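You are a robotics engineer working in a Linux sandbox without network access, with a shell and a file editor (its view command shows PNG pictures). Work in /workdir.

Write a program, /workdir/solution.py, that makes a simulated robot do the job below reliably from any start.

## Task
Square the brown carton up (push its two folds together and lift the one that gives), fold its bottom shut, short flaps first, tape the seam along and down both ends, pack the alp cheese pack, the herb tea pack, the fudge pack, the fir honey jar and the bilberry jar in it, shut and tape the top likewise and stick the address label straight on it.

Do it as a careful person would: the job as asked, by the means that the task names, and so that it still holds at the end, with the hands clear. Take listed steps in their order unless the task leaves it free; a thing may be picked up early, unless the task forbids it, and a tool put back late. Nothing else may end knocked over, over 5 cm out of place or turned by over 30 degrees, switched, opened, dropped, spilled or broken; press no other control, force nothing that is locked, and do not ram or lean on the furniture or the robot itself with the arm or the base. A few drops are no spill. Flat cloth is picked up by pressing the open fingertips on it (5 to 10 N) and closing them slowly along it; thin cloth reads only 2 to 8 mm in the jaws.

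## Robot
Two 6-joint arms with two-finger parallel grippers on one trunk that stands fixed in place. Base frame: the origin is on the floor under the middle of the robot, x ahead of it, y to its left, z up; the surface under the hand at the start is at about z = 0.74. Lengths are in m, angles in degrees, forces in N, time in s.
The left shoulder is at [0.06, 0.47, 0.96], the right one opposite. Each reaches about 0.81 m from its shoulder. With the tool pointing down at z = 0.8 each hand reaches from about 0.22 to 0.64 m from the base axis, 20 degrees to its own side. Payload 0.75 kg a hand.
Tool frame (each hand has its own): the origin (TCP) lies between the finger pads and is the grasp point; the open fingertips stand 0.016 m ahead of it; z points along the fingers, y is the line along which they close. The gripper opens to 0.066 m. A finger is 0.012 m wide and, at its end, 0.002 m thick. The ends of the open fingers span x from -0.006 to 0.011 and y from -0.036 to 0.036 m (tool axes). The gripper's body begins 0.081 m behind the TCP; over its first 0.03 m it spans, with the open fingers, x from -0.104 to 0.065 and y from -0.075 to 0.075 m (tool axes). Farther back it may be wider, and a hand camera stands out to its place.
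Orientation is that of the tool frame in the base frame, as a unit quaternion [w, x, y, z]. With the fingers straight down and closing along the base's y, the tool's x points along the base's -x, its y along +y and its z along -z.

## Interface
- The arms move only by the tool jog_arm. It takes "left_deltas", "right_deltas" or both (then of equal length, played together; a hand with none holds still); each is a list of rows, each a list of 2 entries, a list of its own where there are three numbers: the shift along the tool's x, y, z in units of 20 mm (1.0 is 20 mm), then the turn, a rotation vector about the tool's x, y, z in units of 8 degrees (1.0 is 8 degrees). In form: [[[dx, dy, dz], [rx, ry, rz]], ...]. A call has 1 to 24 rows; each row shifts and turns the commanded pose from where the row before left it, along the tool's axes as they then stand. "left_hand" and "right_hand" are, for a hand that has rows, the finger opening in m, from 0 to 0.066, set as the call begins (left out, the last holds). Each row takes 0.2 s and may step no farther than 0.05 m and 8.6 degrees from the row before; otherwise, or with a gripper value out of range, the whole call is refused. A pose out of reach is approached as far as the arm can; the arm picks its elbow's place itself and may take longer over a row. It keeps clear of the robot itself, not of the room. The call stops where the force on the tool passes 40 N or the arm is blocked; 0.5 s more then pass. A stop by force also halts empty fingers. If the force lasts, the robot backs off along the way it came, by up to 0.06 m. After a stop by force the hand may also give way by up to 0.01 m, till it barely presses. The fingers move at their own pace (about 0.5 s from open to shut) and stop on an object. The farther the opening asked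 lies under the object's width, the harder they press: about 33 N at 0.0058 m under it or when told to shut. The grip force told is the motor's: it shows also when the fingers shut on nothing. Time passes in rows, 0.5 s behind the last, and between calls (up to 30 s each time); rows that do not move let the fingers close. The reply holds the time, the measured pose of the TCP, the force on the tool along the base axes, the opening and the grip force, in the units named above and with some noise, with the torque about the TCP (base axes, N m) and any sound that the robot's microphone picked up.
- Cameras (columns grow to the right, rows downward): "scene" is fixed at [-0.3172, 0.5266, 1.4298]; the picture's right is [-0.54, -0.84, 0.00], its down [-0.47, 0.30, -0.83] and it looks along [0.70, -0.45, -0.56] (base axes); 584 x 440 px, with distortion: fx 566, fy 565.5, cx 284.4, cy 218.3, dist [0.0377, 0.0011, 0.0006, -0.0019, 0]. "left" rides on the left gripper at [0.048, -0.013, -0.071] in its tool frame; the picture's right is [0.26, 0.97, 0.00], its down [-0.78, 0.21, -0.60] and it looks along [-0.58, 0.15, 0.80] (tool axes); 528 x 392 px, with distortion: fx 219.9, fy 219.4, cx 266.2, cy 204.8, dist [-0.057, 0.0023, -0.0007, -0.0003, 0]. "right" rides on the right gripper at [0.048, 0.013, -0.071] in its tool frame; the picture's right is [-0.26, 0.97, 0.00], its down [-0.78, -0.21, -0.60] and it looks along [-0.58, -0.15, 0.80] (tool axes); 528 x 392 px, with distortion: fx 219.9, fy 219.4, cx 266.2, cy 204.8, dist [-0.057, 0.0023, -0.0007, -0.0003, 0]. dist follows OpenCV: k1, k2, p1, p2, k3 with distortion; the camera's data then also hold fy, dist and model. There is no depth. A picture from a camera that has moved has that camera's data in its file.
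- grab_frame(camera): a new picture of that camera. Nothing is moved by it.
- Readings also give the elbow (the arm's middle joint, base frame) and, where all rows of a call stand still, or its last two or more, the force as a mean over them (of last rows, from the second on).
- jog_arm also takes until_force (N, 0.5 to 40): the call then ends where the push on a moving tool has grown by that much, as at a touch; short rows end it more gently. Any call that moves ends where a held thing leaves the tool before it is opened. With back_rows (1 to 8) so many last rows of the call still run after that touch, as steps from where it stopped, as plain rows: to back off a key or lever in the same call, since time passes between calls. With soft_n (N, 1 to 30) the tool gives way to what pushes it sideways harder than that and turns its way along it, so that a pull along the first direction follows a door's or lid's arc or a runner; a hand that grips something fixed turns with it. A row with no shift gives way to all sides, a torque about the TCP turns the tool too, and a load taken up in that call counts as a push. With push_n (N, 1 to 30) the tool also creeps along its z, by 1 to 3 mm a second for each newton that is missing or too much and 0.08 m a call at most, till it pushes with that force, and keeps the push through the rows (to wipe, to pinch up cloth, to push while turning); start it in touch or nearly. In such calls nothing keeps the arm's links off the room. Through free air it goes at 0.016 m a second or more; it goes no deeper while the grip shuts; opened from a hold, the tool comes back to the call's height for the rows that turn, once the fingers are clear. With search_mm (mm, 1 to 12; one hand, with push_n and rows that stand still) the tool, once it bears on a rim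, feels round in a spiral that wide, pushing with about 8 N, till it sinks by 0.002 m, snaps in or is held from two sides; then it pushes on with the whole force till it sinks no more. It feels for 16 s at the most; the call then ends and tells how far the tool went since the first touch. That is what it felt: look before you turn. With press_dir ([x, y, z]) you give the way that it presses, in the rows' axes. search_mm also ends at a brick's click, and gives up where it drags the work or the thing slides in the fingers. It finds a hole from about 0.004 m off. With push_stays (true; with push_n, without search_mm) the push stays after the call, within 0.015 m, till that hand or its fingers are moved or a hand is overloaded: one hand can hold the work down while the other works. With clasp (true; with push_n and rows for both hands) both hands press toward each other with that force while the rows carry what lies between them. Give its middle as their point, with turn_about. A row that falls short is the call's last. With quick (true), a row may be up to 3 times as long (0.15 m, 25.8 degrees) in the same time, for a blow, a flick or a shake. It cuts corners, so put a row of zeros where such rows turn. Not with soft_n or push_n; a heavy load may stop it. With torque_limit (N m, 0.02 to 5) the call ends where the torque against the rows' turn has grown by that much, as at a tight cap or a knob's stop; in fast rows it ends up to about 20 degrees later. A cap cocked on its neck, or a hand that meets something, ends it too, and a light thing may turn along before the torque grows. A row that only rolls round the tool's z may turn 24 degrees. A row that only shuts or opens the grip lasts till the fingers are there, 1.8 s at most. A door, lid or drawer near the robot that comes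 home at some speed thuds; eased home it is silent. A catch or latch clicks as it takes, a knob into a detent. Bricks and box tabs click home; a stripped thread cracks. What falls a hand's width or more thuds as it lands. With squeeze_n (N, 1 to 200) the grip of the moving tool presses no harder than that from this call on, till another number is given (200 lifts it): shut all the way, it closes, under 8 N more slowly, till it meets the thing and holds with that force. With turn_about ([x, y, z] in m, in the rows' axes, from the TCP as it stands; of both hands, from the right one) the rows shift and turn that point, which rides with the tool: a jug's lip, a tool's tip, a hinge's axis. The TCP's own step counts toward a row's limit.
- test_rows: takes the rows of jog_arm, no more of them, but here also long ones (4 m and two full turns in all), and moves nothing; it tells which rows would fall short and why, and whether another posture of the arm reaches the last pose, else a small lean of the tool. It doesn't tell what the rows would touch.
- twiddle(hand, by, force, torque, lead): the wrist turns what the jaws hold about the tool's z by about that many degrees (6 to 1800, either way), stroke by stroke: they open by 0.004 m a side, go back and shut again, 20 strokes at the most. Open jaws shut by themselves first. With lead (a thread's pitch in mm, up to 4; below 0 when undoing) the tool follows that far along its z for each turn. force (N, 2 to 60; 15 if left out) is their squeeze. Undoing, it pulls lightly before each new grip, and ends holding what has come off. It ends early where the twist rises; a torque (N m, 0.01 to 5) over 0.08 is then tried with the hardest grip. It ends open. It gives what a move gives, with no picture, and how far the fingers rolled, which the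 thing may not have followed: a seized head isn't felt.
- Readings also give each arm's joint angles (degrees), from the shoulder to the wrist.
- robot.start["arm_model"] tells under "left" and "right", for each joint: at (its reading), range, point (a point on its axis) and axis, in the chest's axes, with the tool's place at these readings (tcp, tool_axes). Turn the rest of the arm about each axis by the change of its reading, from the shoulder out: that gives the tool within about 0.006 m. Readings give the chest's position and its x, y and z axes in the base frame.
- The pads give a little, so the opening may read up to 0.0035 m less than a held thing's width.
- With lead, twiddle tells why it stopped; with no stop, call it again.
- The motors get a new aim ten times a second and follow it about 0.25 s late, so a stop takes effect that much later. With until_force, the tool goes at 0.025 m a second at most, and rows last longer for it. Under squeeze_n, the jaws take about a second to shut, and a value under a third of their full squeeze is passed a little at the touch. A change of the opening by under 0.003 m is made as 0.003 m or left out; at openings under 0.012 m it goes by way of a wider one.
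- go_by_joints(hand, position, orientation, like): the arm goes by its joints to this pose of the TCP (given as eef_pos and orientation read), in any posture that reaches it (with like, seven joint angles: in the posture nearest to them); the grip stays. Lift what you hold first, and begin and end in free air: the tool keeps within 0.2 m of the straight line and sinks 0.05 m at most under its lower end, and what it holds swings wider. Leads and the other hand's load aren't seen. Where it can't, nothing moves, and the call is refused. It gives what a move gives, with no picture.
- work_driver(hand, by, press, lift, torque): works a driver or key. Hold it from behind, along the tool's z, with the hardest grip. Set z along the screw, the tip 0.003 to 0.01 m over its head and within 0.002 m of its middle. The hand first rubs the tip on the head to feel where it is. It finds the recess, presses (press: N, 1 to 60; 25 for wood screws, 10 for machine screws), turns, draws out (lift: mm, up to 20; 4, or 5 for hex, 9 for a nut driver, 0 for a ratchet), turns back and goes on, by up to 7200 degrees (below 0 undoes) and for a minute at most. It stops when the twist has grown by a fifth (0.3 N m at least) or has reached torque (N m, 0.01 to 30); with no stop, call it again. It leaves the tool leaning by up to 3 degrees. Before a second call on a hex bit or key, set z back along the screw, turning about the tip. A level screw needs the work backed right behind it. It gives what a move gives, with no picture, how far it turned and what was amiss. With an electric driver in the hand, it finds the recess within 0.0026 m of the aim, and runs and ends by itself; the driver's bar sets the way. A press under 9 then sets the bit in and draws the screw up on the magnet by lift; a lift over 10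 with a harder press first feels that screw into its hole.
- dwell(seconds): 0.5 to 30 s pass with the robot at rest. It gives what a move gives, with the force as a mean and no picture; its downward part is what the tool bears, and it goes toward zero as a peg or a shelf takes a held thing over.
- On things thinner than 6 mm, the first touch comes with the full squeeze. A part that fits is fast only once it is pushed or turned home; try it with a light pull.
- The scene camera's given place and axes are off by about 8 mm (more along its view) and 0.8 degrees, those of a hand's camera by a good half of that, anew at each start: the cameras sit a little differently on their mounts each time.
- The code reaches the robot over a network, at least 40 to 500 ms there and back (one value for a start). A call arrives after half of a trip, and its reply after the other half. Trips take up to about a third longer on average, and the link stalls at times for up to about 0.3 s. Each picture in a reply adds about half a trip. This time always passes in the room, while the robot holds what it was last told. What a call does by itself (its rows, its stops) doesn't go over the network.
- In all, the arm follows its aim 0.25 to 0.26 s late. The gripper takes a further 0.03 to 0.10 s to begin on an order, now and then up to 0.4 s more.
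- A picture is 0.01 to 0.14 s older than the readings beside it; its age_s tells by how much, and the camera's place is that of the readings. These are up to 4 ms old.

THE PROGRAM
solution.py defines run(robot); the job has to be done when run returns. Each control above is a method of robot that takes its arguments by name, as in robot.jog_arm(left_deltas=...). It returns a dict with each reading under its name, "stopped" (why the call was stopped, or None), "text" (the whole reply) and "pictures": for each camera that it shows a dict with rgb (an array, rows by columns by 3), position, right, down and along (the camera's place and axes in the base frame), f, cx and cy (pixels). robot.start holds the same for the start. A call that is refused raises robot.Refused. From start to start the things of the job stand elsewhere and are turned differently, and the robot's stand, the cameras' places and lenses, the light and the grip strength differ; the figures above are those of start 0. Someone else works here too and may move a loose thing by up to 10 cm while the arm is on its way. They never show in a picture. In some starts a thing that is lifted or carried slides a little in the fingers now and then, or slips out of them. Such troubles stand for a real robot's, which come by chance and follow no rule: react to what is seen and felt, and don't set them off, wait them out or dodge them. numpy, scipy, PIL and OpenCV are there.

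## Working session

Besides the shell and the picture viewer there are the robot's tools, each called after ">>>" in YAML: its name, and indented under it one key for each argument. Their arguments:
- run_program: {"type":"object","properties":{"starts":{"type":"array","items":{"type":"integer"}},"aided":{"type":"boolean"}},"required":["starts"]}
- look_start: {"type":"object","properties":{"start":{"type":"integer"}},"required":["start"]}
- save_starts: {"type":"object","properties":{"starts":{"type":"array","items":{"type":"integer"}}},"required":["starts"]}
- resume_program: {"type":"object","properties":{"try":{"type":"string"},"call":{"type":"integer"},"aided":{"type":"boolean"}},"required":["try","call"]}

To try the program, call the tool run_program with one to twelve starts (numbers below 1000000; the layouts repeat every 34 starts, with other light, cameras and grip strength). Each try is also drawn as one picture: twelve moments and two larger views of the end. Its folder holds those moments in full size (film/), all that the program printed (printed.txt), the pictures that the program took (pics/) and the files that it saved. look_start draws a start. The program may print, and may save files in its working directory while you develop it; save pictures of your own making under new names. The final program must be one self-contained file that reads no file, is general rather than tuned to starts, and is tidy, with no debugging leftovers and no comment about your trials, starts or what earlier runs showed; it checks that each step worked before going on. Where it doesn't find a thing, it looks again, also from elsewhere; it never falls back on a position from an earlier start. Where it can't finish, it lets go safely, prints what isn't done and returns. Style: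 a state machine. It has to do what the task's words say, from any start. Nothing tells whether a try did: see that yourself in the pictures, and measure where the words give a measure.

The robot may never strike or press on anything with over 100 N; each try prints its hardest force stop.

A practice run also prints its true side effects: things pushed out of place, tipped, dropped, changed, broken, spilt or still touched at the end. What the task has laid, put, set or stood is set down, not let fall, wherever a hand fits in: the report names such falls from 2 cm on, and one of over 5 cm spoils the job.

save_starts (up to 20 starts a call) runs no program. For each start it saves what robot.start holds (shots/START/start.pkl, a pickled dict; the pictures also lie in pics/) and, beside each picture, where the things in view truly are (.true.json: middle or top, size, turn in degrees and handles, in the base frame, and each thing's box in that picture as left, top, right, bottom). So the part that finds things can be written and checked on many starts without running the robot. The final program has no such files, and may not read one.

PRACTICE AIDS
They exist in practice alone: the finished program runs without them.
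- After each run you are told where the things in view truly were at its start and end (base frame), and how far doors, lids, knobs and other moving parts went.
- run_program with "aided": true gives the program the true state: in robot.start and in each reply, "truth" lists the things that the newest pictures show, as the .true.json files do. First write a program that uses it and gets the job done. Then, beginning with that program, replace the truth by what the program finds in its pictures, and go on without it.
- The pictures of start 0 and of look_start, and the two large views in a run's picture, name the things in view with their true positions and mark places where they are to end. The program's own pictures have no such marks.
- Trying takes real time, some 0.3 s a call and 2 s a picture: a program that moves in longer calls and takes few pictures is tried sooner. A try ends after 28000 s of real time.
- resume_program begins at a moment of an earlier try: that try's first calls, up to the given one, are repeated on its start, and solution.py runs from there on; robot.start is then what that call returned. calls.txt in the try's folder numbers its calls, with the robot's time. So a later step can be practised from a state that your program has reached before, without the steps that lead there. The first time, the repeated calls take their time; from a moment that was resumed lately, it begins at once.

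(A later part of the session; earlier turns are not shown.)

```bash
cd /workdir; cat src/p1_arm.py
```

```text
# ---------------------------------------------------------------- the arms

UPPER_ARM, FOREARM, HAND, ELBOW_BEND = 0.30594, 0.3, 0.2, 11.31
WRIST_REACH = 0.601
# The wrist stays bent to one side, because rows can't pass through its straight position.
JOINT_LOW = vec(-168, -98, 8, -168, 10, -168)
JOINT_HIGH = vec(168, 66, 172, 168, 121, 168)
JOINT_LEVER = np.radians(vec(0.5, 0.5, 0.4, 0.2, 0.2, 0.12))
JOINT_FRICTION = vec(0.1, 0.95, 0.48, 0.15, 0.15, 0.1)
JOINT_STIFFNESS = vec(160, 170, 150, 70, 45, 6)
FINGERTIP = 0.016
OPEN = 0.066
DOWN = axes_from(-Z, Y)
FINGER_RINGS = vec(0.001, 0.011, 0.023, 0.038, 0.055, 0.075)
TIP_BALLS = 12
HAND_BALLS = np.array([(0, y, -0.092, 0.02) for y in (-0.058, -0.03, 0, 0.03, 0.058)]
                      + [(0.05, y, -0.086, 0.017) for y in (-0.012, 0.012)]
                      + [(-0.082, 0, -0.12, 0.03), (-0.04, 0, -0.125, 0.026)]
                      + [(0, 0, z, 0.036) for z in (-0.128, -0.165, -0.2)])
NO_LOAD = np.zeros((0, 4))
ROBOT_BLOCKS = [Block.spanning((-0.3, -0.64, 0.6), (0.18, 0.64, 0.83)),
                Block.spanning((-0.26, -0.06, 0.8), (-0.14, 0.06, 1.8))]


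def at_tip(point, axes):
    """The tool pose with the fingertips at a point."""
    return pose(point - FINGERTIP * axes[:, 2], axes)


def leaning(degrees, toward):
    """Tool axes, pointing down but for a lean toward an azimuth, the jaws closing in the plane of the lean."""
    return spin(Z, toward + 90) @ spin(X, degrees) @ DOWN


def rolled(frame):
    """The same grip with the two fingers swapped."""
    return frame @ pose(axes=spin(Z, 180))


class Arm:
    """One arm: its kinematics, its shape and what it was last told."""

    def __init__(self, name):
        self.name = name
        self.mirror = -1 if name == "left" else 1
        self.shoulder = vec(0.06, -0.47 * self.mirror, 0.96)
        self.offsets = np.zeros(6)      # true joint angles less their readings
        self.read = np.zeros(6)         # the joint angles that the motors report
        self.aim = np.zeros(6)          # the true joint angles wanted
        self.sent = np.zeros(6)         # the command that is to bring them about
        self.drift = np.zeros(6)        # the way that each joint last moved
        self.push = np.zeros(3)         # the force that the hand is to exert
        self.push_point = FINGERTIP * Z
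        self.gap = OPEN
        self.shunned = []               # joint angles at which the robot would not go on
        self.hold()

    def hold(self, frame=pose(axes=DOWN), balls=NO_LOAD, weight=0.0, max_tilt=120):
        """Notes what the hand holds: its frame in the tool's, balls round it, its weight and how far its z may tip."""
        self.load = np.c_[carry(frame, balls[:, :3]), balls[:, 3]]
        self.weight, self.upward, self.max_tilt = weight, frame[:3, 2], max_tilt

    def chain(self, q):
        """The elbow, the wrist, and the axes of the base, the forearm and the tool."""
        base = spin(Z, self.mirror * q[..., 0])
        elbow = self.shoulder + UPPER_ARM * (base @ spin(Y, q[..., 1] + ELBOW_BEND))[..., 2]
        fore = base @ spin(Y, q[..., 1] + q[..., 2])
        tool = fore @ spin(Z, self.mirror * q[..., 3]) @ spin(Y, q[..., 4]) @ spin(Z, self.mirror * q[..., 5])
        return elbow, elbow + FOREARM * fore[..., 2], base, fore, tool

    def tool(self, q):
        _, wrist, _, _, axes = self.chain(q)
        return pose(wrist + HAND * axes[..., 2], axes)

    def joints(self, frames):
        """Joint angles for tool poses, and how far inside its range the arm stays (degrees or mm)."""
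        frames = np.asarray(frames)
        span = frames[..., :3, 3] - HAND * frames[..., :3, 2] - self.shoulder
        reach = np.linalg.norm(span, axis=-1)
        fold = np.degrees(np.arccos(np.clip(
            (reach ** 2 - UPPER_ARM ** 2 - FOREARM ** 2) / (2 * UPPER_ARM * FOREARM), -1, 1)))
        upper = np.degrees(np.arccos(span[..., 2] / reach)
                           - np.arctan2(FOREARM * sin(fold), UPPER_ARM + FOREARM * cos(fold)))
        m = np.swapaxes(spin(Z, azimuth(span)) @ spin(Y, upper + fold), -1, -2) @ frames[..., :3, :3]
        q = np.stack([self.mirror * azimuth(span), upper - ELBOW_BEND, fold + ELBOW_BEND,
                      self.mirror * azimuth(m[..., :, 2]), np.degrees(np.arccos(np.clip(m[..., 2, 2], -1, 1))),
                      self.mirror * np.degrees(np.arctan2(m[..., 2, 1], -m[..., 2, 0]))], -1)
        return q, np.minimum(np.minimum(q - JOINT_LOW, JOINT_HIGH - q).min(-1), 1000 * (WRIST_REACH - reach))

    def drawn_in(self, frame):
        """A tool pose, shifted toward the shoulder as far as is needed to bring it well within reach."""
        span = frame[:3, 3] - HAND * frame[:3, 2] - self.shoulder
        return shifted(frame, -unit(span) * max(np.linalg.norm(span) + 0.012 - WRIST_REACH, 0))

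    def give(self, q, force):
        """How far the joints yield when the hand exerts a force."""
        elbow, wrist, base, fore, tool = self.chain(q)
        point = wrist + tool @ (HAND * Z + self.push_point)
        axes = [self.mirror * Z, base[:, 1], base[:, 1], self.mirror * fore[:, 2],
                (fore @ spin(Z, self.mirror * q[3]))[:, 1], self.mirror * tool[:, 2]]
        pivots = np.array([self.shoulder, self.shoulder, elbow, wrist, wrist, wrist])
        return np.degrees(np.cross(axes, point - pivots) @ force / JOINT_STIFFNESS)

    def hand_balls(self, gap, load):
        """Balls (x, y, z, radius) that fill the hand and its load, in the tool frame, fingertips first."""
        radius = np.minimum(0.001 + 0.195 * FINGER_RINGS, 0.012)
        width = np.minimum(0.006 + 0.39 * FINGER_RINGS, 0.03) - radius
        fingers = [(a * w, b * (gap / 2 + r), FINGERTIP - d, r)
                   for d, r, w in zip(FINGER_RINGS, radius, width) for a in (-1, 1) for b in (-1, 1)]
        return np.vstack([fingers, HAND_BALLS, load])

    def balls(self, q, gap=None, load=None):
        """Centres and radii of balls that fill the arm, for each row of joint angles. The upper arm's come last."""
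        hand = self.hand_balls(self.gap if gap is None else gap, self.load if load is None else load)
        elbow, wrist, _, _, tool = self.chain(np.atleast_2d(q))
        centres = [wrist[:, None] + (hand[:, :3] + HAND * Z) @ np.swapaxes(tool, 1, 2),
                   wrist[:, None] + vec(0.15, 0.3, 0.45, 0.6, 0.8)[:, None] * (elbow - wrist)[:, None],
                   elbow[:, None] + vec(0, 0.25, 0.5, 0.75, 1)[:, None] * (self.shoulder - elbow)[:, None],
                   np.broadcast_to(self.shoulder - 0.08 * Z, (len(tool), 1, 3))]
        return np.concatenate(centres, 1), np.r_[hand[:, 3], [0.038] * 5, 0.055, 0.045, 0.045, 0.045, 0.08, 0.1]

    def apart(self, q, other, gap=None):
        """The room left to the balls of the other arm, for each row of joint angles."""
        centres, radii = self.balls(q, gap)
        distances = np.linalg.norm(centres[:, :, None] - other[0][:, None], axis=-1)
        return (distances - radii[:, None] - other[1]).min((1, 2)) - 0.008

    def rooms(self, q, blocks, other=None, gap=None, touching=False):
        """The room between the arm and each obstacle, for each row of joint angles.

        other holds the balls of the other arm. With touching, the fingertips and the load don't count.
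        """
        centres, radii = self.balls(q, gap)
        moving = np.arange(len(radii) - 6)
        if touching:
            moving = np.r_[TIP_BALLS:len(moving) - 5 - len(self.load), moving[-5:]]
        points, sizes = centres[:, moving], radii[moving]
        room = [(block.distance(points) - sizes).min(1) for block in blocks + ROBOT_BLOCKS]
        room.append((points[..., 2] - TABLE - sizes).min(1))
        own = np.linalg.norm(points[:, :-5, None] - centres[:, None, -5:], axis=-1)
        room.append((own - sizes[:-5, None] - radii[-5:]).min((1, 2)))
        if other is not None:
            room.append(self.apart(q, other, gap))
        return np.array(room)

    def clearance(self, *arguments):
        return self.rooms(*arguments).min(0)

    @property
    def where(self):
        """The tool's pose as measured."""
        return self.tool(self.read + self.offsets)

    @property
    def target(self):
        return self.tool(self.aim)

    @property
    def tip(self):
        return carry(self.where, FINGERTIP * Z)


def joint_line(points, spacing):
    """Evenly spaced joint angles along a chain of joint angles, both ends included."""
    points = np.array(points)
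    along = np.r_[0, np.cumsum(np.linalg.norm(np.diff(points, axis=0) * JOINT_LEVER, axis=1) + 1e-9)]
    marks = np.linspace(0, along[-1], int(along[-1] / spacing) + 2)
    return np.column_stack([np.interp(marks, along, joint) for joint in points.T])


def find_route(arm, goal, blocks, other, gap):
    """A chain of joint angles from the arm's aim to a goal that keeps clear of everything, or None."""
    ends = np.array([arm.aim, goal])
    end_rooms = arm.rooms(ends, blocks, other, gap)[:, None] - 0.003
    rng = np.random.default_rng(0)

    def clear(a, b):
        line = joint_line([a, b], 0.015)
        from_ends = np.linalg.norm((line[:, None] - ends) * JOINT_LEVER, axis=-1)
        wanted = np.minimum((end_rooms + 0.12 * from_ends).min(2), 0.022)
        return (np.all(arm.tool(line)[:, 2, :3] @ arm.upward > cos(arm.max_tilt))
                and np.all(arm.rooms(line, blocks, other, gap) > wanted))

    def length(chain):
        return np.linalg.norm(np.diff(chain, axis=0) * JOINT_LEVER, axis=1).sum()

    def shortened(chain):
        for _ in range(60):
            marks = joint_line(chain, 0.03)
            i, j = np.sort(rng.choice(len(marks), 2, replace=False))
            along = np.array([length(chain[:k + 1]) for k in range(len(chain))]) / length(chain) * (len(marks) - 1)
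            shorter = np.vstack([chain[along < i], marks[[i, j]], chain[along > j + 1e-6]])
            if length(shorter) < length(chain) - 0.01 and clear(marks[i], marks[j]):
                chain = shorter
        return chain

    if clear(*ends):
        return ends
    trees = [[ends[:1]], [ends[1:]]]
    for k in range(1200):
        grown, opposite = trees[k % 2], trees[1 - k % 2]
        if k < 12:
            sample = arm.joints(shifted(arm.tool(ends[k % 2]), 0.04 * (1 + k // 2) * Z))[0]
        else:
            sample = ends[0] + rng.uniform(-0.2, 1.2, 6) * (ends[1] - ends[0]) + rng.normal(0, 30, 6)
        sample = np.clip(sample, JOINT_LOW + (3, 3, 22, 3, 3, 3), JOINT_HIGH - 3)
        branch = min(grown, key=lambda chain: length([chain[-1], sample]))
        node = branch[-1] + (sample - branch[-1]) * min(1, rng.uniform(0.04, 0.3) / length([branch[-1], sample]))
        if not clear(branch[-1], node):
            continue
        grown.append(np.vstack([branch, node]))
        for meeting in sorted(opposite, key=lambda chain: length([chain[-1], node]))[:2]:
            if clear(node, meeting[-1]):
                chain = np.vstack([grown[-1], meeting[::-1]])
                return shortened(chain[::-1] if k % 2 else chain)
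    return None


class Body:
    """Moves the two arms and keeps their readings."""

    def __init__(self, robot):
        self.robot = robot
        self.left, self.right = self.arms = Arm("left"), Arm("right")
        self.sounds = []
        self.note(robot.start)
        for arm in self.arms:
            self.adopt(arm)

    def other(self, arm):
        return self.right if arm is self.left else self.left

    def note(self, reply):
        self.reply = reply
        if reply.get("heard"):
            self.sounds.append(str(reply["heard"]))
        for arm in self.arms:
            w, x, y, z = reply[arm.name + "_orientation"]
            frame = pose(reply[arm.name + "_eef_pos"], Rotation.from_quat([x, y, z, w]).as_matrix())
            arm.read = arm.joints(frame)[0]

    @staticmethod
    def adopt(arm):
        """Takes the measured pose as the commanded one, as the robot does after a stop."""
        arm.sent, arm.aim = arm.read.copy(), arm.read + arm.offsets
        arm.drift, arm.push = np.zeros(6), np.zeros(3)

    def opening(self, arm):
        return self.reply[arm.name + "_finger_gap"]

    def force(self, arm):
        return vec(*self.reply[arm.name + "_contact_force"])

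    def play(self, tracks, rest=1, push=None, gaps=None, **options):
        """Follows rows of joint angles, leading the soft joints by their friction and by the push wanted."""
        count = len(next(iter(tracks.values())))
        states = {}
        for arm, track in tracks.items():
            force = vec(*(push or {}).get(arm, arm.push))
            aim, drift, rows = arm.aim, arm.drift, [np.r_[arm.sent, arm.aim, arm.drift, arm.push]]
            for k, q in enumerate(track, 1):
                now = arm.push + (force - arm.push) * k / count
                drift, aim = np.clip(drift + (q - aim) / 0.15, -1, 1), q
                rows.append(np.r_[q - arm.offsets + JOINT_FRICTION * drift + arm.give(q, now + arm.weight * Z), q, drift, now])
            states[arm] = np.array(rows)
        parts = np.ones(count)
        for arm, rows in states.items():
            frames = arm.tool(rows[:, :6])
            parts = np.maximum.reduce([parts, np.linalg.norm(np.diff(frames[:, :3, 3], axis=0), axis=1) / 0.042,
                                       np.linalg.norm(turn_between(frames[:-1], frames[1:]), axis=1) / 7.8])
        marks = np.r_[0, np.concatenate([k + np.arange(1, n + 1) / n for k, n in enumerate(np.ceil(parts))]),
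                      [count] * rest]
        for arm, rows in states.items():
            states[arm] = np.column_stack([np.interp(marks, np.arange(count + 1), column) for column in rows.T])
        for arm, gap in (gaps or {}).items():
            options[arm.name + "_hand"] = arm.gap = float(gap)
        for first in range(0, len(marks) - 1, 24):
            self.send({arm: rows[first:first + 25] for arm, rows in states.items()}, options)

    def send(self, states, options):
        deltas = {}
        for arm, rows in states.items():
            frames = arm.tool(rows[:, :6])
            shifts = np.einsum("nij,ni->nj", frames[:-1, :3, :3], np.diff(frames[:, :3, 3], axis=0))
            turns = turn_between(frames[:-1], frames[1:])
            deltas[arm.name + "_deltas"] = np.stack([shifts / 0.02, turns / 8], 1).tolist()
            arm.sent, arm.aim, arm.drift, arm.push = np.split(rows[-1], [6, 12, 18])
        self.note(self.robot.jog_arm(**deltas, **options))
        short = any("out of reach" in key for key in self.reply)
        if short or self.reply["stopped"]:
            for arm in states:
                self.adopt(arm)
                arm.shunned += [arm.aim] if short else []
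            raise Trouble("a pose was out of reach" if short else f"the arm stopped: {self.reply['stopped']}")

    def move(self, ways, step=0.025, turn=6.0, rows=1, **options):
        """Goes in straight lines through one or more tool poses for each arm, the arms in step."""
        ways = {arm: np.concatenate([[arm.target], np.reshape(way, (-1, 4, 4))]) for arm, way in ways.items()}
        counts = rows
        for way in ways.values():
            counts = np.maximum(counts, np.maximum(np.linalg.norm(np.diff(way[:, :3, 3], axis=0), axis=1) / step,
                                                   np.linalg.norm(turn_between(way[:-1], way[1:]), axis=1) / turn))
        counts = np.ceil(counts - 1e-6)
        tracks = {}
        for arm, way in ways.items():
            frames = np.concatenate([between(a, b, np.arange(1, n + 1) / n) for a, b, n in zip(way, way[1:], counts)])
            tracks[arm], margins = arm.joints(frames)
            jumps = np.abs(np.diff(np.vstack([arm.aim, tracks[arm]]), axis=0))
            if margins.min() < min(-3, arm.joints(way[0])[1] - 1) or jumps.max() > 60:
                raise Trouble(f"the {arm.name} arm can't follow its way")
        self.play(tracks, **options)

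    def stay(self, *arms, **options):
        self.move({arm: arm.target for arm in arms}, **options)

    def grip(self, arm, gap, **options):
        self.stay(arm, gaps={arm: gap}, rest=4, **options)

    def feel(self, directions, limit, stride=0.004):
        """Moves hands on till each meets something, and leaves them just touching. Tells how far each went."""
        def resistance(arm):
            return (1500 * (arm.target - arm.where)[:3, 3] - self.force(arm)) @ directions[arm]

        starts = {arm: arm.target for arm in directions}
        idle = {arm: np.clip(resistance(arm), 0, 7) for arm in directions}
        for _ in range(int(limit / stride) + 3):
            free = [arm for arm in directions if resistance(arm) < idle[arm] + 12]
            if not free:
                break
            self.move({arm: shifted(arm.target, stride * directions[arm]) for arm in free})
        else:
            raise Trouble("a hand did not meet what it felt for")
        gone = {arm: ((arm.where - starts[arm])[:3, 3] @ way) * way for arm, way in directions.items()}
        self.move({arm: shifted(starts[arm], gone[arm]) for arm in directions}, rest=0)
        return gone

    def settle(self, *arms):
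        """In free air, learns how far each arm sags under its command, to make up for it from now on."""
        for arm in arms:
            arm.sent = arm.sent + 0.7 * np.clip(arm.read + arm.offsets - arm.aim, -3, 3)

    def trim(self, *arms, tolerance=0.0015):
        """In free air, moves the hands on till they are measured where they were told to go."""
        for _ in range(2):
            goals = {arm: arm.target for arm in arms if np.linalg.norm(
                carry(arm.where, arm.push_point) - carry(arm.target, arm.push_point)) > tolerance}
            for arm in goals:
                error = np.clip(arm.read + arm.offsets - arm.aim, -4, 4)
                arm.aim, arm.sent = arm.aim + error, arm.sent + error
            if goals:
                self.move(goals, rest=1)

    def travel(self, goals, blocks, gaps=None):
        """Takes the arms to tool poses (or joint angles) by routes that keep clear of the blocks and each other."""
        goals = {arm: goal if goal.ndim == 1 else arm.joints(goal)[0] for arm, goal in goals.items()}
        gaps = gaps or {}
        if any(arm.joints(arm.tool(q))[1] < -3 or q[2] < 16 for arm, q in goals.items()):
            raise Trouble("a goal is out of reach")
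        for order in itertools.permutations(goals):
            routes, standing = {}, {arm: arm.aim for arm in self.arms}
            for arm in order:
                other = self.other(arm)
                route = find_route(arm, goals[arm], blocks, other.balls(standing[other]), gaps.get(arm))
                if route is None:
                    break
                routes[arm], standing[arm] = route, goals[arm]
            else:
                break
        else:
            raise Trouble("no clear route")
        lines = {arm: joint_line(route, 0.035) for arm, route in routes.items()}
        count = max(map(len, lines.values()))
        even = {arm: line[np.minimum(np.arange(count), len(line) - 1)] for arm, line in lines.items()}
        together = len(even) == 1 or self.left.apart(even[self.left], self.right.balls(even[self.right])).min() > 0.025
        for batch in [even] if together else [{arm: line} for arm, line in lines.items()]:
            self.play({arm: line[1:] for arm, line in batch.items()}, rest=2,
                      push={arm: np.zeros(3) for arm in batch}, gaps={arm: gaps[arm] for arm in batch if arm in gaps})
            self.settle(*batch)
```

```bash
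cd /workdir; cat src/p2_eye.py; cat src/dev.py
```

```text
# ---------------------------------------------------------------- seeing

# Colours as ranges of log(R/G), log(B/G) and log(G), each measured from the colour of the table.
COLOURS = {
    "table": ((-0.1, -0.1, -1.5), (0.11, 0.1, 0.8)),
    "card": ((0.3, -2.5, -1.6), (1.25, 0.05, 1.2)),
    "yellow": ((0.12, -3, -1.2), (0.6, -0.3, 1.5)),
    "red": ((0.52, -0.16, -2), (3, 0.5, 1)),
    "orange": ((0.53, -3, -2), (3, -0.17, 1)),
    "green": ((-1, -1, -1.5), (0.1, -0.08, 1)),
    "white": ((0.1, 0, 0.08), (0.42, 0.45, 2)),
}


class Camera:
    def __init__(self, name, arm=None):
        self.name, self.arm = name, arm
        self.correction = np.zeros(6)       # how it sits off its given place: a shift and a rotation vector
        self.table_colour = np.zeros(3)


def nudge(error):
    return pose(error[:3], rotation(error[3:]))


class View:
    """An undistorted picture, where it was taken from, and which parts of it the arms hide."""

    def __init__(self, camera, picture, arms, gaps):
        self.camera = camera
        self.focus = vec(picture["f"], picture.get("fy", picture["f"]))
        self.centre = vec(picture["cx"], picture["cy"])
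        matrix = np.eye(3)
        matrix[[0, 1], [0, 1]], matrix[:2, 2] = self.focus, self.centre
        self.rgb = cv2.undistort(np.ascontiguousarray(picture["rgb"]), matrix, vec(*picture.get("dist", [0] * 5)))
        self.mount = pose(picture["position"], Rotation.from_matrix(
            np.column_stack([picture["right"], picture["down"], picture["along"]])).as_matrix())
        if camera.arm:
            self.read = camera.arm.read
            self.mount = np.linalg.inv(camera.arm.tool(self.read)) @ self.mount
        hidden = cv2.dilate((self.rgb.max(2) == 0).astype(np.uint8), np.ones((3, 3)))
        for arm, gap in zip(arms, gaps):
            self.blank_out(hidden, arm, gap)
        self.open = (hidden == 0).astype(np.float32)
        self.maps = {}

    def blank_out(self, hidden, arm, gap):
        if arm is self.camera.arm:
            for side in (-1, 1):
                outline = [(a * width, side * (gap / 2 + y), z) for z, width, thick in FINGER_OUTLINE
                           for a in (-1, 1) for y in (-0.003, thick)]
                local = within(self.mount, outline)
                local[:, 2] = np.maximum(local[:, 2], 0.004)
                cv2.fillConvexPoly(hidden, cv2.convexHull(self.pixels(local).astype(np.int32)), 1)
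            return
        centres, radii = arm.balls(arm.read + arm.offsets, gap, NO_LOAD)
        for point, radius in zip(within(self.frame(), centres[0]), radii + 0.012):
            if point[2] > 0.03:
                size = self.focus[0] * radius * np.linalg.norm(point) / point[2] ** 2
                cv2.circle(hidden, self.pixels(point).astype(int).tolist(), int(min(size, 300)), 1, -1)

    def frame(self, offsets=None, correction=None):
        camera = self.camera
        placed = self.mount @ nudge(camera.correction if correction is None else correction)
        if camera.arm:
            return camera.arm.tool(self.read + (camera.arm.offsets if offsets is None else offsets)) @ placed
        return placed

    def pixels(self, local):
        return local[..., :2] / np.maximum(local[..., 2:], 1e-3) * self.focus + self.centre

    def rays(self, pixels):
        return np.column_stack([(pixels - self.centre) / self.focus, np.ones(len(pixels))])

    @staticmethod
    def sample(image, pixels):
        return map_coordinates(image, [pixels[..., 1], pixels[..., 0]], order=1)

    def tones(self):
        logs = np.log(cv2.GaussianBlur(self.rgb.astype(np.float32), (0, 0), 0.7) + 4)
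        red, green, blue = np.moveaxis(logs, 2, 0)
        return np.dstack([red - green, blue - green, green]) - self.camera.table_colour.astype(np.float32)

    def likeness(self, colour):
        """How well each pixel fits a named colour, from 0 to 1."""
        if colour == "anything" and colour not in self.maps:
            self.maps[colour] = cv2.morphologyEx(1 - self.likeness("table"), cv2.MORPH_CLOSE, np.ones((5, 5)))
        if colour not in self.maps:
            low, high = np.array(COLOURS[colour], np.float32)
            tones = self.tones()
            inside = np.minimum(tones - low, high - tones) / np.array([0.12, 0.12, 0.3], np.float32)
            self.maps[colour] = np.clip(inside.min(2) + 0.5, 0, 1)
        return self.maps[colour]

    def seen(self, colour, points):
        """The likeness at points in the room, and whether each of them is in plain view."""
        local = within(self.frame(), points)
        pixels = self.pixels(local)
        return self.sample(self.likeness(colour), pixels), (self.sample(self.open, pixels) > 0.9) & (local[..., 2] > 0.03)


FINGER_OUTLINE = [(0.019, 0.011, 0.005), (-0.04, 0.032, 0.028), (-0.058, 0.034, 0.03)]


def balance(camera, views):
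    """Learns the colour of the table in a camera's pictures, against which all other colours are judged."""
    camera.table_colour = np.zeros(3)
    tones = np.concatenate([view.tones()[view.open > 0][::7] for view in views if view.camera is camera])
    camera.table_colour = np.median(tones[(tones[:, 0] + tones[:, 1] < -0.28) & (tones[:, 2] > 3.7)], 0)


# A shape is an array of parallelograms, each given by a corner and the two sides that leave it.

def placed(frame, shape):
    moved = shape @ frame[:3, :3].T
    moved[:, 0] += frame[:3, 3]
    return moved


def plate(low, high):
    """A level rectangle at the height of high."""
    return np.array([[(low[0], low[1], high[2]), (high[0] - low[0], 0, 0), (0, high[1] - low[1], 0)]], float)


def cuboid(low, high):
    low, sides = vec(*low), np.diag(vec(*high) - low)
    return np.array([(low + far * sides[k], sides[k - 1], sides[k - 2]) for k in range(3) for far in (0, 1)])


def disc(x, y, z, radius):
    rim = np.array([(x, y, z) + radius * 1.013 * heading(a) for a in np.arange(17) * 22.5])
    return np.array([(rim[k], rim[k + 1] - rim[k], rim[k + 9] - rim[k]) for k in range(8)])


def cylinder(radius, low, high):
    rim = np.array([radius * 1.013 * heading(a) + low * Z for a in np.arange(17) * 22.5])
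    return np.concatenate([disc(0, 0, high, radius), [(a, b - a, (high - low) * Z) for a, b in zip(rim, rim[1:])]])


def first_hit(shape, rays):
    """The depth at which each ray from the origin first meets a shape."""
    corner, a, b = shape[:, 0], shape[:, 1], shape[:, 2]
    normal = np.cross(a, b)
    scale = (normal * normal).sum(1, keepdims=True)
    depth = (corner * normal).sum(1) / (rays @ normal.T + 1e-15)
    hit = depth > 0
    for dual in np.cross(b, normal) / scale, np.cross(normal, a) / scale:
        hit &= np.abs(depth * (rays @ dual.T) - (corner * dual).sum(1) - 0.5) <= 0.5
    return np.where(hit, depth, np.inf).min(1)


def rim_marks(shape, spacing):
    """Marks along the sides of all faces: the face, and the weights of its corner and sides for place and way."""
    faces, places, ways = [], [], []
    for face, sides in enumerate(np.linalg.norm(shape[:, 1:], axis=2)):
        for k, far in itertools.product((0, 1), (0, 1)):
            count = int(sides[k] / spacing) + 1
            weights = np.ones((count, 3))
            weights[:, 1 + k], weights[:, 2 - k] = (np.arange(count) + 0.5) / count, far
            faces += [face] * count
            places.append(weights)
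            ways += [np.eye(3)[1 + k]] * count
    return np.array(faces), np.vstack(places), np.array(ways)


def edges_in_sight(view, frame, shape, marks, hiders=(), creases=False):
    """The marks on a shape's outline (and creases): their numbers, their places before the camera, their
    outward normals in the picture, and which of them are on the outline."""
    faces, places, ways = marks
    shape = placed(np.linalg.inv(frame), shape)
    local = np.einsum("nk,nkj->nj", places, shape[faces])
    pixels = view.pixels(local)
    way = view.pixels(local + 0.001 * unit(np.einsum("nk,nkj->nj", ways, shape[faces]))) - pixels
    index = np.flatnonzero((local[:, 2] > 0.04)
                           & (np.linalg.norm(way, axis=1) > 0.0003 * view.focus[0] / np.abs(local[:, 2])))
    depth, pixels, normals = local[index, 2], pixels[index], unit(way[index])[:, ::-1] * (1, -1)
    ahead, behind = (np.isfinite(first_hit(shape, view.rays(pixels + k * normals))) for k in (0.7, -0.7))
    normals[ahead] *= -1
    outline = ahead != behind
    keep = outline & np.isinf(first_hit(shape, view.rays(pixels + 3.5 * normals)))
    if creases:
        keep |= ahead & behind & (first_hit(shape, view.rays(pixels)) > depth - 0.008)
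    if len(hiders):
        nearer = [first_hit(placed(np.linalg.inv(frame), hiders), view.rays(pixels + k * normals)) for k in (-3, 3)]
        keep &= np.minimum(*nearer) > depth
    return index[keep], local[index[keep]], normals[keep], outline[keep]


def outline_score(views, colour, shape, shifts):
    """For each of several shifts of a shape, how well the colour lies inside its outline and not outside."""
    score = 0
    for view in views:
        frame = view.frame()
        _, local, normals, _ = edges_in_sight(view, frame, shape, rim_marks(shape, 0.025))
        points, outward = carry(frame, local) + shifts[:, None], normals @ frame[:3, :2].T
        (inner, inner_clear), (outer, outer_clear) = (view.seen(colour, points + k * outward) for k in (-0.012, 0.012))
        score = score + ((1.3 * inner - outer - 0.3) * inner_clear * outer_clear).sum(1)
    return score


def brightness_steps(view, shape, marks):
    """How much the brightness changes, as a logarithm, at each of the marks in plain view."""
    _, local, normals, _ = edges_in_sight(view, view.frame(), shape, marks, creases=True)
    lines = view.pixels(local)[:, None] + np.arange(-3, 4)[:, None] * normals[:, None]
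    levels = view.sample(np.log(view.rgb.sum(2) + 30.0), lines)[(view.sample(view.open, lines) > 0.9).all(1)]
    return np.abs(levels[:, 2:] - levels[:, :-2]).max(1, initial=0)


def find_edges(view, frame, shape, marks, colour, reach, hiders, creases):
    """Pairs the marks in view with edges in a picture.

    Returns their numbers, their normals, how far out each one's edge lies, the trust in that, and which are outline.
    """
    index, local, normals, outline = edges_in_sight(view, frame, shape, marks, hiders, creases)
    keep = view.sample(view.open, view.pixels(local)) > 0.9
    index, depth, pixels, normals, outline = (a[keep] for a in (index, local[:, 2], view.pixels(local), normals, outline))
    if not len(index):
        return index, normals, np.zeros(0), np.zeros(0), outline
    span = int(np.clip(reach * view.focus[0] / np.median(depth), 3, 45))
    steps = np.arange(-span - 3, span + 4)
    lines = pixels[:, None] + steps[:, None] * normals[:, None]
    like, clear = view.sample(view.likeness(colour), lines), view.sample(view.open, lines) > 0.9
    rgb = np.stack([view.sample(view.rgb[..., k].astype(np.float32), lines) for k in range(3)], -1) + 10
    slope = np.linalg.norm(rgb[:, 2:] - rgb[:, :-2], axis=2) / np.linalg.norm(rgb[:, 1:-1], axis=2)
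    inner, outer = (like[:, :-6] + like[:, 1:-5]) / 2, (like[:, 5:-1] + like[:, 6:]) / 2
    strength = np.minimum(slope[:, 2:-2] / 0.15, 1)
    trust = np.maximum(outline[:, None] * (inner - outer) * np.sqrt(strength), creases * 0.6 * strength * inner * outer)
    trust *= clear[:, :-6] & clear[:, 6:] & (slope[:, 2:-2] >= np.maximum(slope[:, 1:-3], slope[:, 3:-1]))
    best = np.argmax(trust * (1 - 0.5 * (steps[3:-3] / span) ** 2) * (1 + slope[:, 2:-2]), 1)
    rows = np.arange(len(index))
    before, peak, after = (slope[rows, best + k] for k in (1, 2, 3))
    offsets = steps[best + 3] + np.clip(0.5 * (after - before) / (2 * peak - before - after + 1e-6), -0.5, 0.5)
    return index, normals, offsets, np.where(trust[rows, best] > 0.25, trust[rows, best], 0), outline


@dataclass
class Fit:
    values: np.ndarray
    spread: np.ndarray      # the standard deviation of each value
    support: float          # the share of the outline in view that lies on an edge
    marks: int              # how many marks of the outline are in view


SLACK = vec(0.002, 0.002, 0.002, 0.35, 0.35, 0.35)


def fit(views, model, colour, start, spread, reach=0.03, spacing=0.008, hiders=(), creases=False, place=None):
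    """Finds the values for which the shape model(values) best matches the edges in some views.

    start and spread are what is known beforehand, and reach is how far off the shape may be at first.
    place(view, values) gives the cameras' poses where those are sought too. Each view may also slip a little.
    """
    values, spread = vec(*start), vec(*spread)
    slips = np.zeros((len(views), 6))
    marks = faces, places, _ = rim_marks(model(values), spacing)
    for span in np.r_[np.geomspace(reach, 0.003, 3 + int(reach / 0.008)), 0.003]:
        trials = values + np.vstack([np.zeros(len(values)), np.diag(spread * 0.01)])
        shapes = np.array([model(trial) for trial in trials])
        stiffness, pull = np.eye(len(values)), (start - values) / spread
        found, outline_marks, updates = 0, 0, []
        for view, slip in zip(views, slips):
            frames = np.array([place(view, trial) for trial in trials] if place else [view.frame()]) @ nudge(slip)
            index, normals, offsets, trust, outline = find_edges(view, frames[0], shapes[0], marks, colour, span,
                                                                 hiders, creases and span < 0.012)
            points = np.einsum("nk,tnkj->tnj", places[index], shapes[:, faces[index]])
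            local = (points - frames[:, None, :3, 3]) @ frames[:, :3, :3]
            local = np.concatenate([local, [within(nudge(step), local[0]) for step in np.diag(SLACK * 0.01)]])
            pixels = view.pixels(local)
            slopes = ((pixels[1:] - pixels[0]) * normals).sum(2) / 0.01
            tolerance = np.maximum(0.4 * span * view.focus[0] / local[0, :, 2], 0.8)
            weights = trust / (1 + (offsets / tolerance) ** 2) ** 2 / (2 * tolerance ** 2)
            normal, right = (slopes * weights) @ slopes.T, (slopes * weights) @ offsets
            own = np.linalg.inv(normal[-6:, -6:] + np.eye(6))
            coupling, own_pull = normal[:-6, -6:], right[-6:] - slip / SLACK
            stiffness += normal[:-6, :-6] - coupling @ own @ coupling.T
            pull += right[:-6] - coupling @ own @ own_pull
            updates.append((own, coupling, own_pull))
            found += (outline & (trust > 0) & (np.abs(offsets) < 2)).sum()
            outline_marks += outline.sum()
        step = np.linalg.solve(stiffness, pull)
        values = values + step * spread
        slips += [own @ (own_pull - step @ coupling) * SLACK for own, coupling, own_pull in updates]
    return Fit(values, np.sqrt(np.diag(np.linalg.inv(stiffness))) * spread, found / (outline_marks + 10), outline_marks)


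CELL = 0.005
GRID = np.stack(np.meshgrid(np.arange(0.05, 0.86, CELL), np.arange(-0.8, 0.8, CELL), 0, indexing="ij"), -1)[:, :, 0]
EVERYWHERE = np.ones(GRID.shape[:2], bool)


def plan_view(views, colour, height, region=EVERYWHERE):
    """The likeness to a colour over cells of a level grid, as all views that see each cell agree on it."""
    points = GRID[region] + height * Z
    total, count = 0, 0
    for view in views:
        like, clear = view.seen(colour, points)
        weight = clear * unit(points - view.frame()[:3, 3])[:, 2] ** 4
        total, count = total + weight * like, count + weight
    plan = np.zeros(region.shape, np.float32)
    plan[region] = total / (count + 0.02)
    return plan


def spot(views, colour, outline, shape, yaws, border, region=EVERYWHERE):
    """Where a shape's footprint best covers a colour with none of it around: x, y, yaw and a score up to 1."""
    corners = shape[:, None, 0] + vec((0, 0), (1, 0), (1, 1), (0, 1)) @ shape[:, 1:]
    size = int((np.linalg.norm(corners[..., :2], axis=-1).max() + border) / CELL) + 1
    cells = cv2.dilate(np.uint8(region), np.ones((2 * size + 1,) * 2)) > 0
    tinted, solid = (plan_view(views, name, TABLE + shape[:, 0, 2].max(), cells) for name in (colour, outline))
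    like = np.minimum(cv2.dilate(tinted, np.ones((5, 5))), solid)
    best = np.zeros(4)
    for yaw in yaws:
        inside = np.zeros((2 * size + 1,) * 2, np.uint8)
        for face in (corners @ spin(Z, yaw).T)[..., 1::-1] / CELL + size:
            cv2.fillConvexPoly(inside, np.round(face).astype(np.int32), 1)
        around = cv2.dilate(inside, np.ones((3, 3)), iterations=int(border / CELL)) - inside
        kernel = (inside / inside.sum() - around / around.sum()).astype(np.float32)
        score = cv2.filter2D(like, -1, kernel, borderType=cv2.BORDER_CONSTANT) * region
        cell = np.unravel_index(score.argmax(), score.shape)
        if score[cell] > best[3]:
            best = vec(*GRID[cell][:2], yaw, score[cell])
    return best


def on_table(x, y, yaw):
    return pose((x, y, TABLE), spin(Z, yaw))


# ================================================================ development wrapper
import pickle, time, traceback, io, os
np.set_printoptions(precision=3, suppress=True, linewidth=200)
class Tap:
    def __init__(s, robot):
        s.robot, s.start, s.Refused, s.n, s.truth, s.shots, s.last, s.fresh = robot, robot.start, robot.Refused, 0, {}, [], robot.start, []
        s.keep(robot.start)
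    def keep(s, r):
        if 'truth' in r: s.fresh = r['truth']
        for t in r.get('truth') or []: s.truth[t['name']] = dict(t, n=s.n)
        if 'left_eef_pos' in r: s.last = r
    def __getattr__(s, name):
        f = getattr(s.robot, name)
        def call(**k):
            r = f(**k); s.n += 1; s.keep(r)
            if 'left_eef_pos' in r: LOG.append(dict(n=s.n, t=r['time'], truth=r.get('truth'), stopped=r['stopped'], heard=r.get('heard'), text=' '.join(f'{x}: {r[x]}' for x in r if 'reach' in x), **{h: dict(pos=r[h+'_eef_pos'], quat=r[h+'_orientation'], q=r[h+'_joint angles'], F=r[h+'_contact_force'], gap=r[h+'_finger_gap'], aim=a.aim.copy(), off=a.offsets.copy(), push=a.push.copy()) for h, a in zip(('left','right'), BODY[0].arms)}))
            if name == 'jog_arm' and LOG[-1]['text']: print('      REACH', s.n, LOG[-1]['text'][:300])
            if name == 'grab_frame':
                b = BODY[0]
                s.shots.append(dict(n=s.n, cam=k['camera'], truth=r.get('truth'), read=[a.read.copy() for a in b.arms], gap=[b.opening(a) for a in b.arms], load=[a.load for a in b.arms], offsets=[a.offsets.copy() for a in b.arms]))
            return r
        return call
class Dump(pickle.Pickler):
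    def persistent_id(s, o):
        if isinstance(o, Tap): return 'tap'
        if isinstance(o, type) and globals().get(o.__name__) is o and o.__module__ == Tap.__module__: return o.__name__
class Load(pickle.Unpickler):
    def persistent_load(s, name): return TAP[0] if name == 'tap' else globals()[name]
TAP, BODY, LOG, VERBOSE = [], [], [], False
_init = Body.__init__
def _body(s, robot): BODY[:] = [s]; _init(s, robot)
Body.__init__ = _body
def run(robot):
    TAP[:] = [Tap(robot)]; t0 = time.time()
    try: main(TAP[0])
    except Exception as e: print('EXC', repr(e)[:300], [(f.name, f.lineno) for f in traceback.extract_tb(e.__traceback__)][2:])
    pickle.dump(TAP[0].shots, open('shots.pkl', 'wb')); pickle.dump(LOG, open('log.pkl', 'wb')); print(f'calls {TAP[0].n} real {time.time()-t0:.0f}s cpu {time.process_time():.0f}s'); print(' ' * 6000)

def say(*a): print(f'[{TAP[0].n} {BODY[0].reply["time"]:.0f}s]',' '.join(' '.join(map(str,a)).split()).replace('[ ','[').replace('. ',' ').replace('.]',']'))
def wall(): return ([t['now'] for t in TAP[0].fresh if t['name'] in('brown carton left wall','brown carton right wall')]+[None])[0]
def true_box():
    T={t['name'][13:]:t for t in TAP[0].fresh or [] if t['name'].startswith('brown carton')}
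    V={'back bottom flap':(-.056,0,.08675),'front bottom flap':(-.056,0,-.08675),'back top flap':(.056,0,.08675),'front top flap':(.056,0,-.08675),
       'left bottom flap':(-.052,.12175,0),'right bottom flap':(-.052,-.12175,0),'left top flap':(.052,.12175,0),'right top flap':(.052,-.12175,0)}
    a=[(V[k],T[k]['pivot']) for k in V if k in T]
    if len(a)<3: return 'unseen'
    m=np.array([x[0] for x in a]); w=np.array([x[1] for x in a]); R=Rotation.align_vectors(w-w.mean(0),m-m.mean(0))[0].as_matrix(); c=w.mean(0)-R@m.mean(0)
    ax=[t['axis'] for k,t in T.items() if k[:4] in('back','fron') and 'flap' in k]
    return f"{c} az {wrap(azimuth(vec(*ax[0]))-90,180)+90 if ax else 0:.0f} up {R[2,0]:.2f} "+' '.join(f"{k[0]}{k.split()[1][0].upper()}{t['now']:.0f}" for k,t in sorted(T.items()) if 'now' in t and abs(t['now'])>1.5)
_found=Carton.found
def found(s,views,*a):
    c,r=_found(s,views,*a); say('  box',c.frame[:3,3],f'az {wrap(azimuth(c.frame[:3,0])-90,180)+90:.0f} sh {c.shear:.0f}',c.upper.round(),f'sup {r.support:.2f}','| true',true_box())
    FITS.append(dict(n=TAP[0].n,k=len(views),frame=c.frame,shear=c.shear,upper=c.upper.copy(),lower=c.lower,before=(s.frame,s.shear,s.upper.copy()),args=a)); return c,r
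Carton.found=found; FITS=[]
_find=Thing.find
def find(s,views,*a):
    ok=_find(s,views,*a); t=TAP[0].truth.get(s.name if 'gun' not in s.name else 'red tape gun')
    if len(views)<10 or not ok: say('  thing',s.name,ok and s.place,t and (t['centre'],t.get('yaw')))
    return ok
Thing.find=find
def drive(robot,resume=None,until='done',state=None,fix=None):
    if resume:
        robot.n=resume[1]; job=Load(open(f'/workdir/runs/{resume[0]}/snap_{resume[1]}.pkl','rb')).load(); BODY[:]=[job.body]
        for a in job.arms:
            for k,v in Arm(a.name).__dict__.items(): a.__dict__.setdefault(k,v)
        if state: job.state=state
        if fix: fix(job)
    else: job=Job(robot)
    try:
        while job.state not in(until,'done'):
            Dump(open(f'snap_{robot.n}.pkl','wb')).dump(job); say(job.state); job.step()
        Dump(open(f'snap_{robot.n}.pkl','wb')).dump(job); say('end')
    finally:
        pickle.dump(dict(fits=FITS,offsets=[a.offsets for a in job.arms],cams=[(c.correction,c.table_colour) for c in job.cameras.values()]),open('extra.pkl','wb'))
    return job
def true_carton(job):
    T={t['name'][13:]:t for t in TAP[0].fresh or [] if t['name'].startswith('brown carton')}
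    V={'back bottom flap':(-.056,0,.08675),'front bottom flap':(-.056,0,-.08675),'back top flap':(.056,0,.08675),'front top flap':(.056,0,-.08675),
       'left bottom flap':(-.052,.12175,0),'right bottom flap':(-.052,-.12175,0),'left top flap':(.052,.12175,0),'right top flap':(.052,-.12175,0)}
    P={'':(0,0,-.08675),'back wall':(0,0,.08675),'left wall':(0,.12175,0),'right wall':(0,-.12175,0)}
    a=[(V[k],T[k]['pivot']) for k in V if k in T]+[(P[k],T[k]['centre']) for k in P if k in T]
    if len(a)<3: return None
    m=np.array([x[0] for x in a]); w=np.array([x[1] for x in a]); R=Rotation.align_vectors(w-w.mean(0),m-m.mean(0))[0].as_matrix(); c=w.mean(0)-R@m.mean(0)
    x=R[:,1]*np.sign(R[:,1]@job.carton.frame[:3,0]); z=R[:,0]*np.sign(R[:,0]@job.carton.frame[:3,2])
    return pose(c,np.column_stack([x,np.cross(z,x),z]))
def true_gun_frame(job):
    t=[t for t in TAP[0].fresh or [] if t['name']=='red tape gun']
    if not t: return None
    t=t[0]; c=vec(*t['centre']); v=c-vec(*t['handles'][0]); y=-job.right.where[:3,1]
    R=Rotation.align_vectors([unit(v),y],[unit(vec(0.094,0.0163,0)),Y],weights=[10,1])[0].as_matrix()
    return pose(c-R@vec(-0.141,0.051,0.029),R)
def true_gun(job):
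    G,C=true_gun_frame(job),true_carton(job)
    if G is None or C is None: return 'unseen'
    b=within(job.carton.frame,carry(job.right.where@job.held,ROLLER))-TOP*Z
    fl=[round(t['now']) for t in TAP[0].fresh if 'flap' in t['name'] and t['name'][13:17] in('back','fron') and ('top' if job.upright else 'bottom') in t['name']]
    return f"true {((within(C,carry(G,ROLLER))-TOP*Z)*1000).round()} own {(b*1000).round()} box {(C[:3,3]*1000).round()} {azimuth(C[:3,0]):.0f} {min(fl+[99])} F {(job.body.force(job.right)@C[:3,:3]).round()} {(job.body.force(job.left)@C[:3,:3]).round()}"
def mark(job): Dump(open(f'snap_{TAP[0].n}.pkl','wb')).dump(job); say('mark')
def true_thing(job, thing):
    t=[t for t in (job.snap('left','right','scene') and 0 or TAP[0].truth.values()) if t['name']==thing.name and t['n']>TAP[0].n-3]; C=true_carton(job)
    if not t or C is None: return 'unseen'
    return f"{(within(C,vec(*t[0]['centre']))*1000).round()} yaw {wrap(t[0].get('yaw',0)-azimuth(C[:3,0]),180):.0f} box {(C[:3,3]*1000).round()} {azimuth(C[:3,0]):.0f} { {k:v for k,v in t[0].items() if k not in ('name','box','centre','yaw','n','size')} }"
def true_label(job):
    t=[t for t in TAP[0].fresh or [] if t['name']=='address label']; C=true_carton(job)
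    if C is None: C=job.carton.frame
    if not t: return 'unseen'
    return f"{((within(C,vec(*t[0]['centre']))-TOP*Z)*1000).round()} yaw {wrap(t[0].get('yaw',0)+90-azimuth(C[:3,0]),180):.0f} tilt {t[0].get('tilt')} {t[0].get('foot_top_z')}"
```

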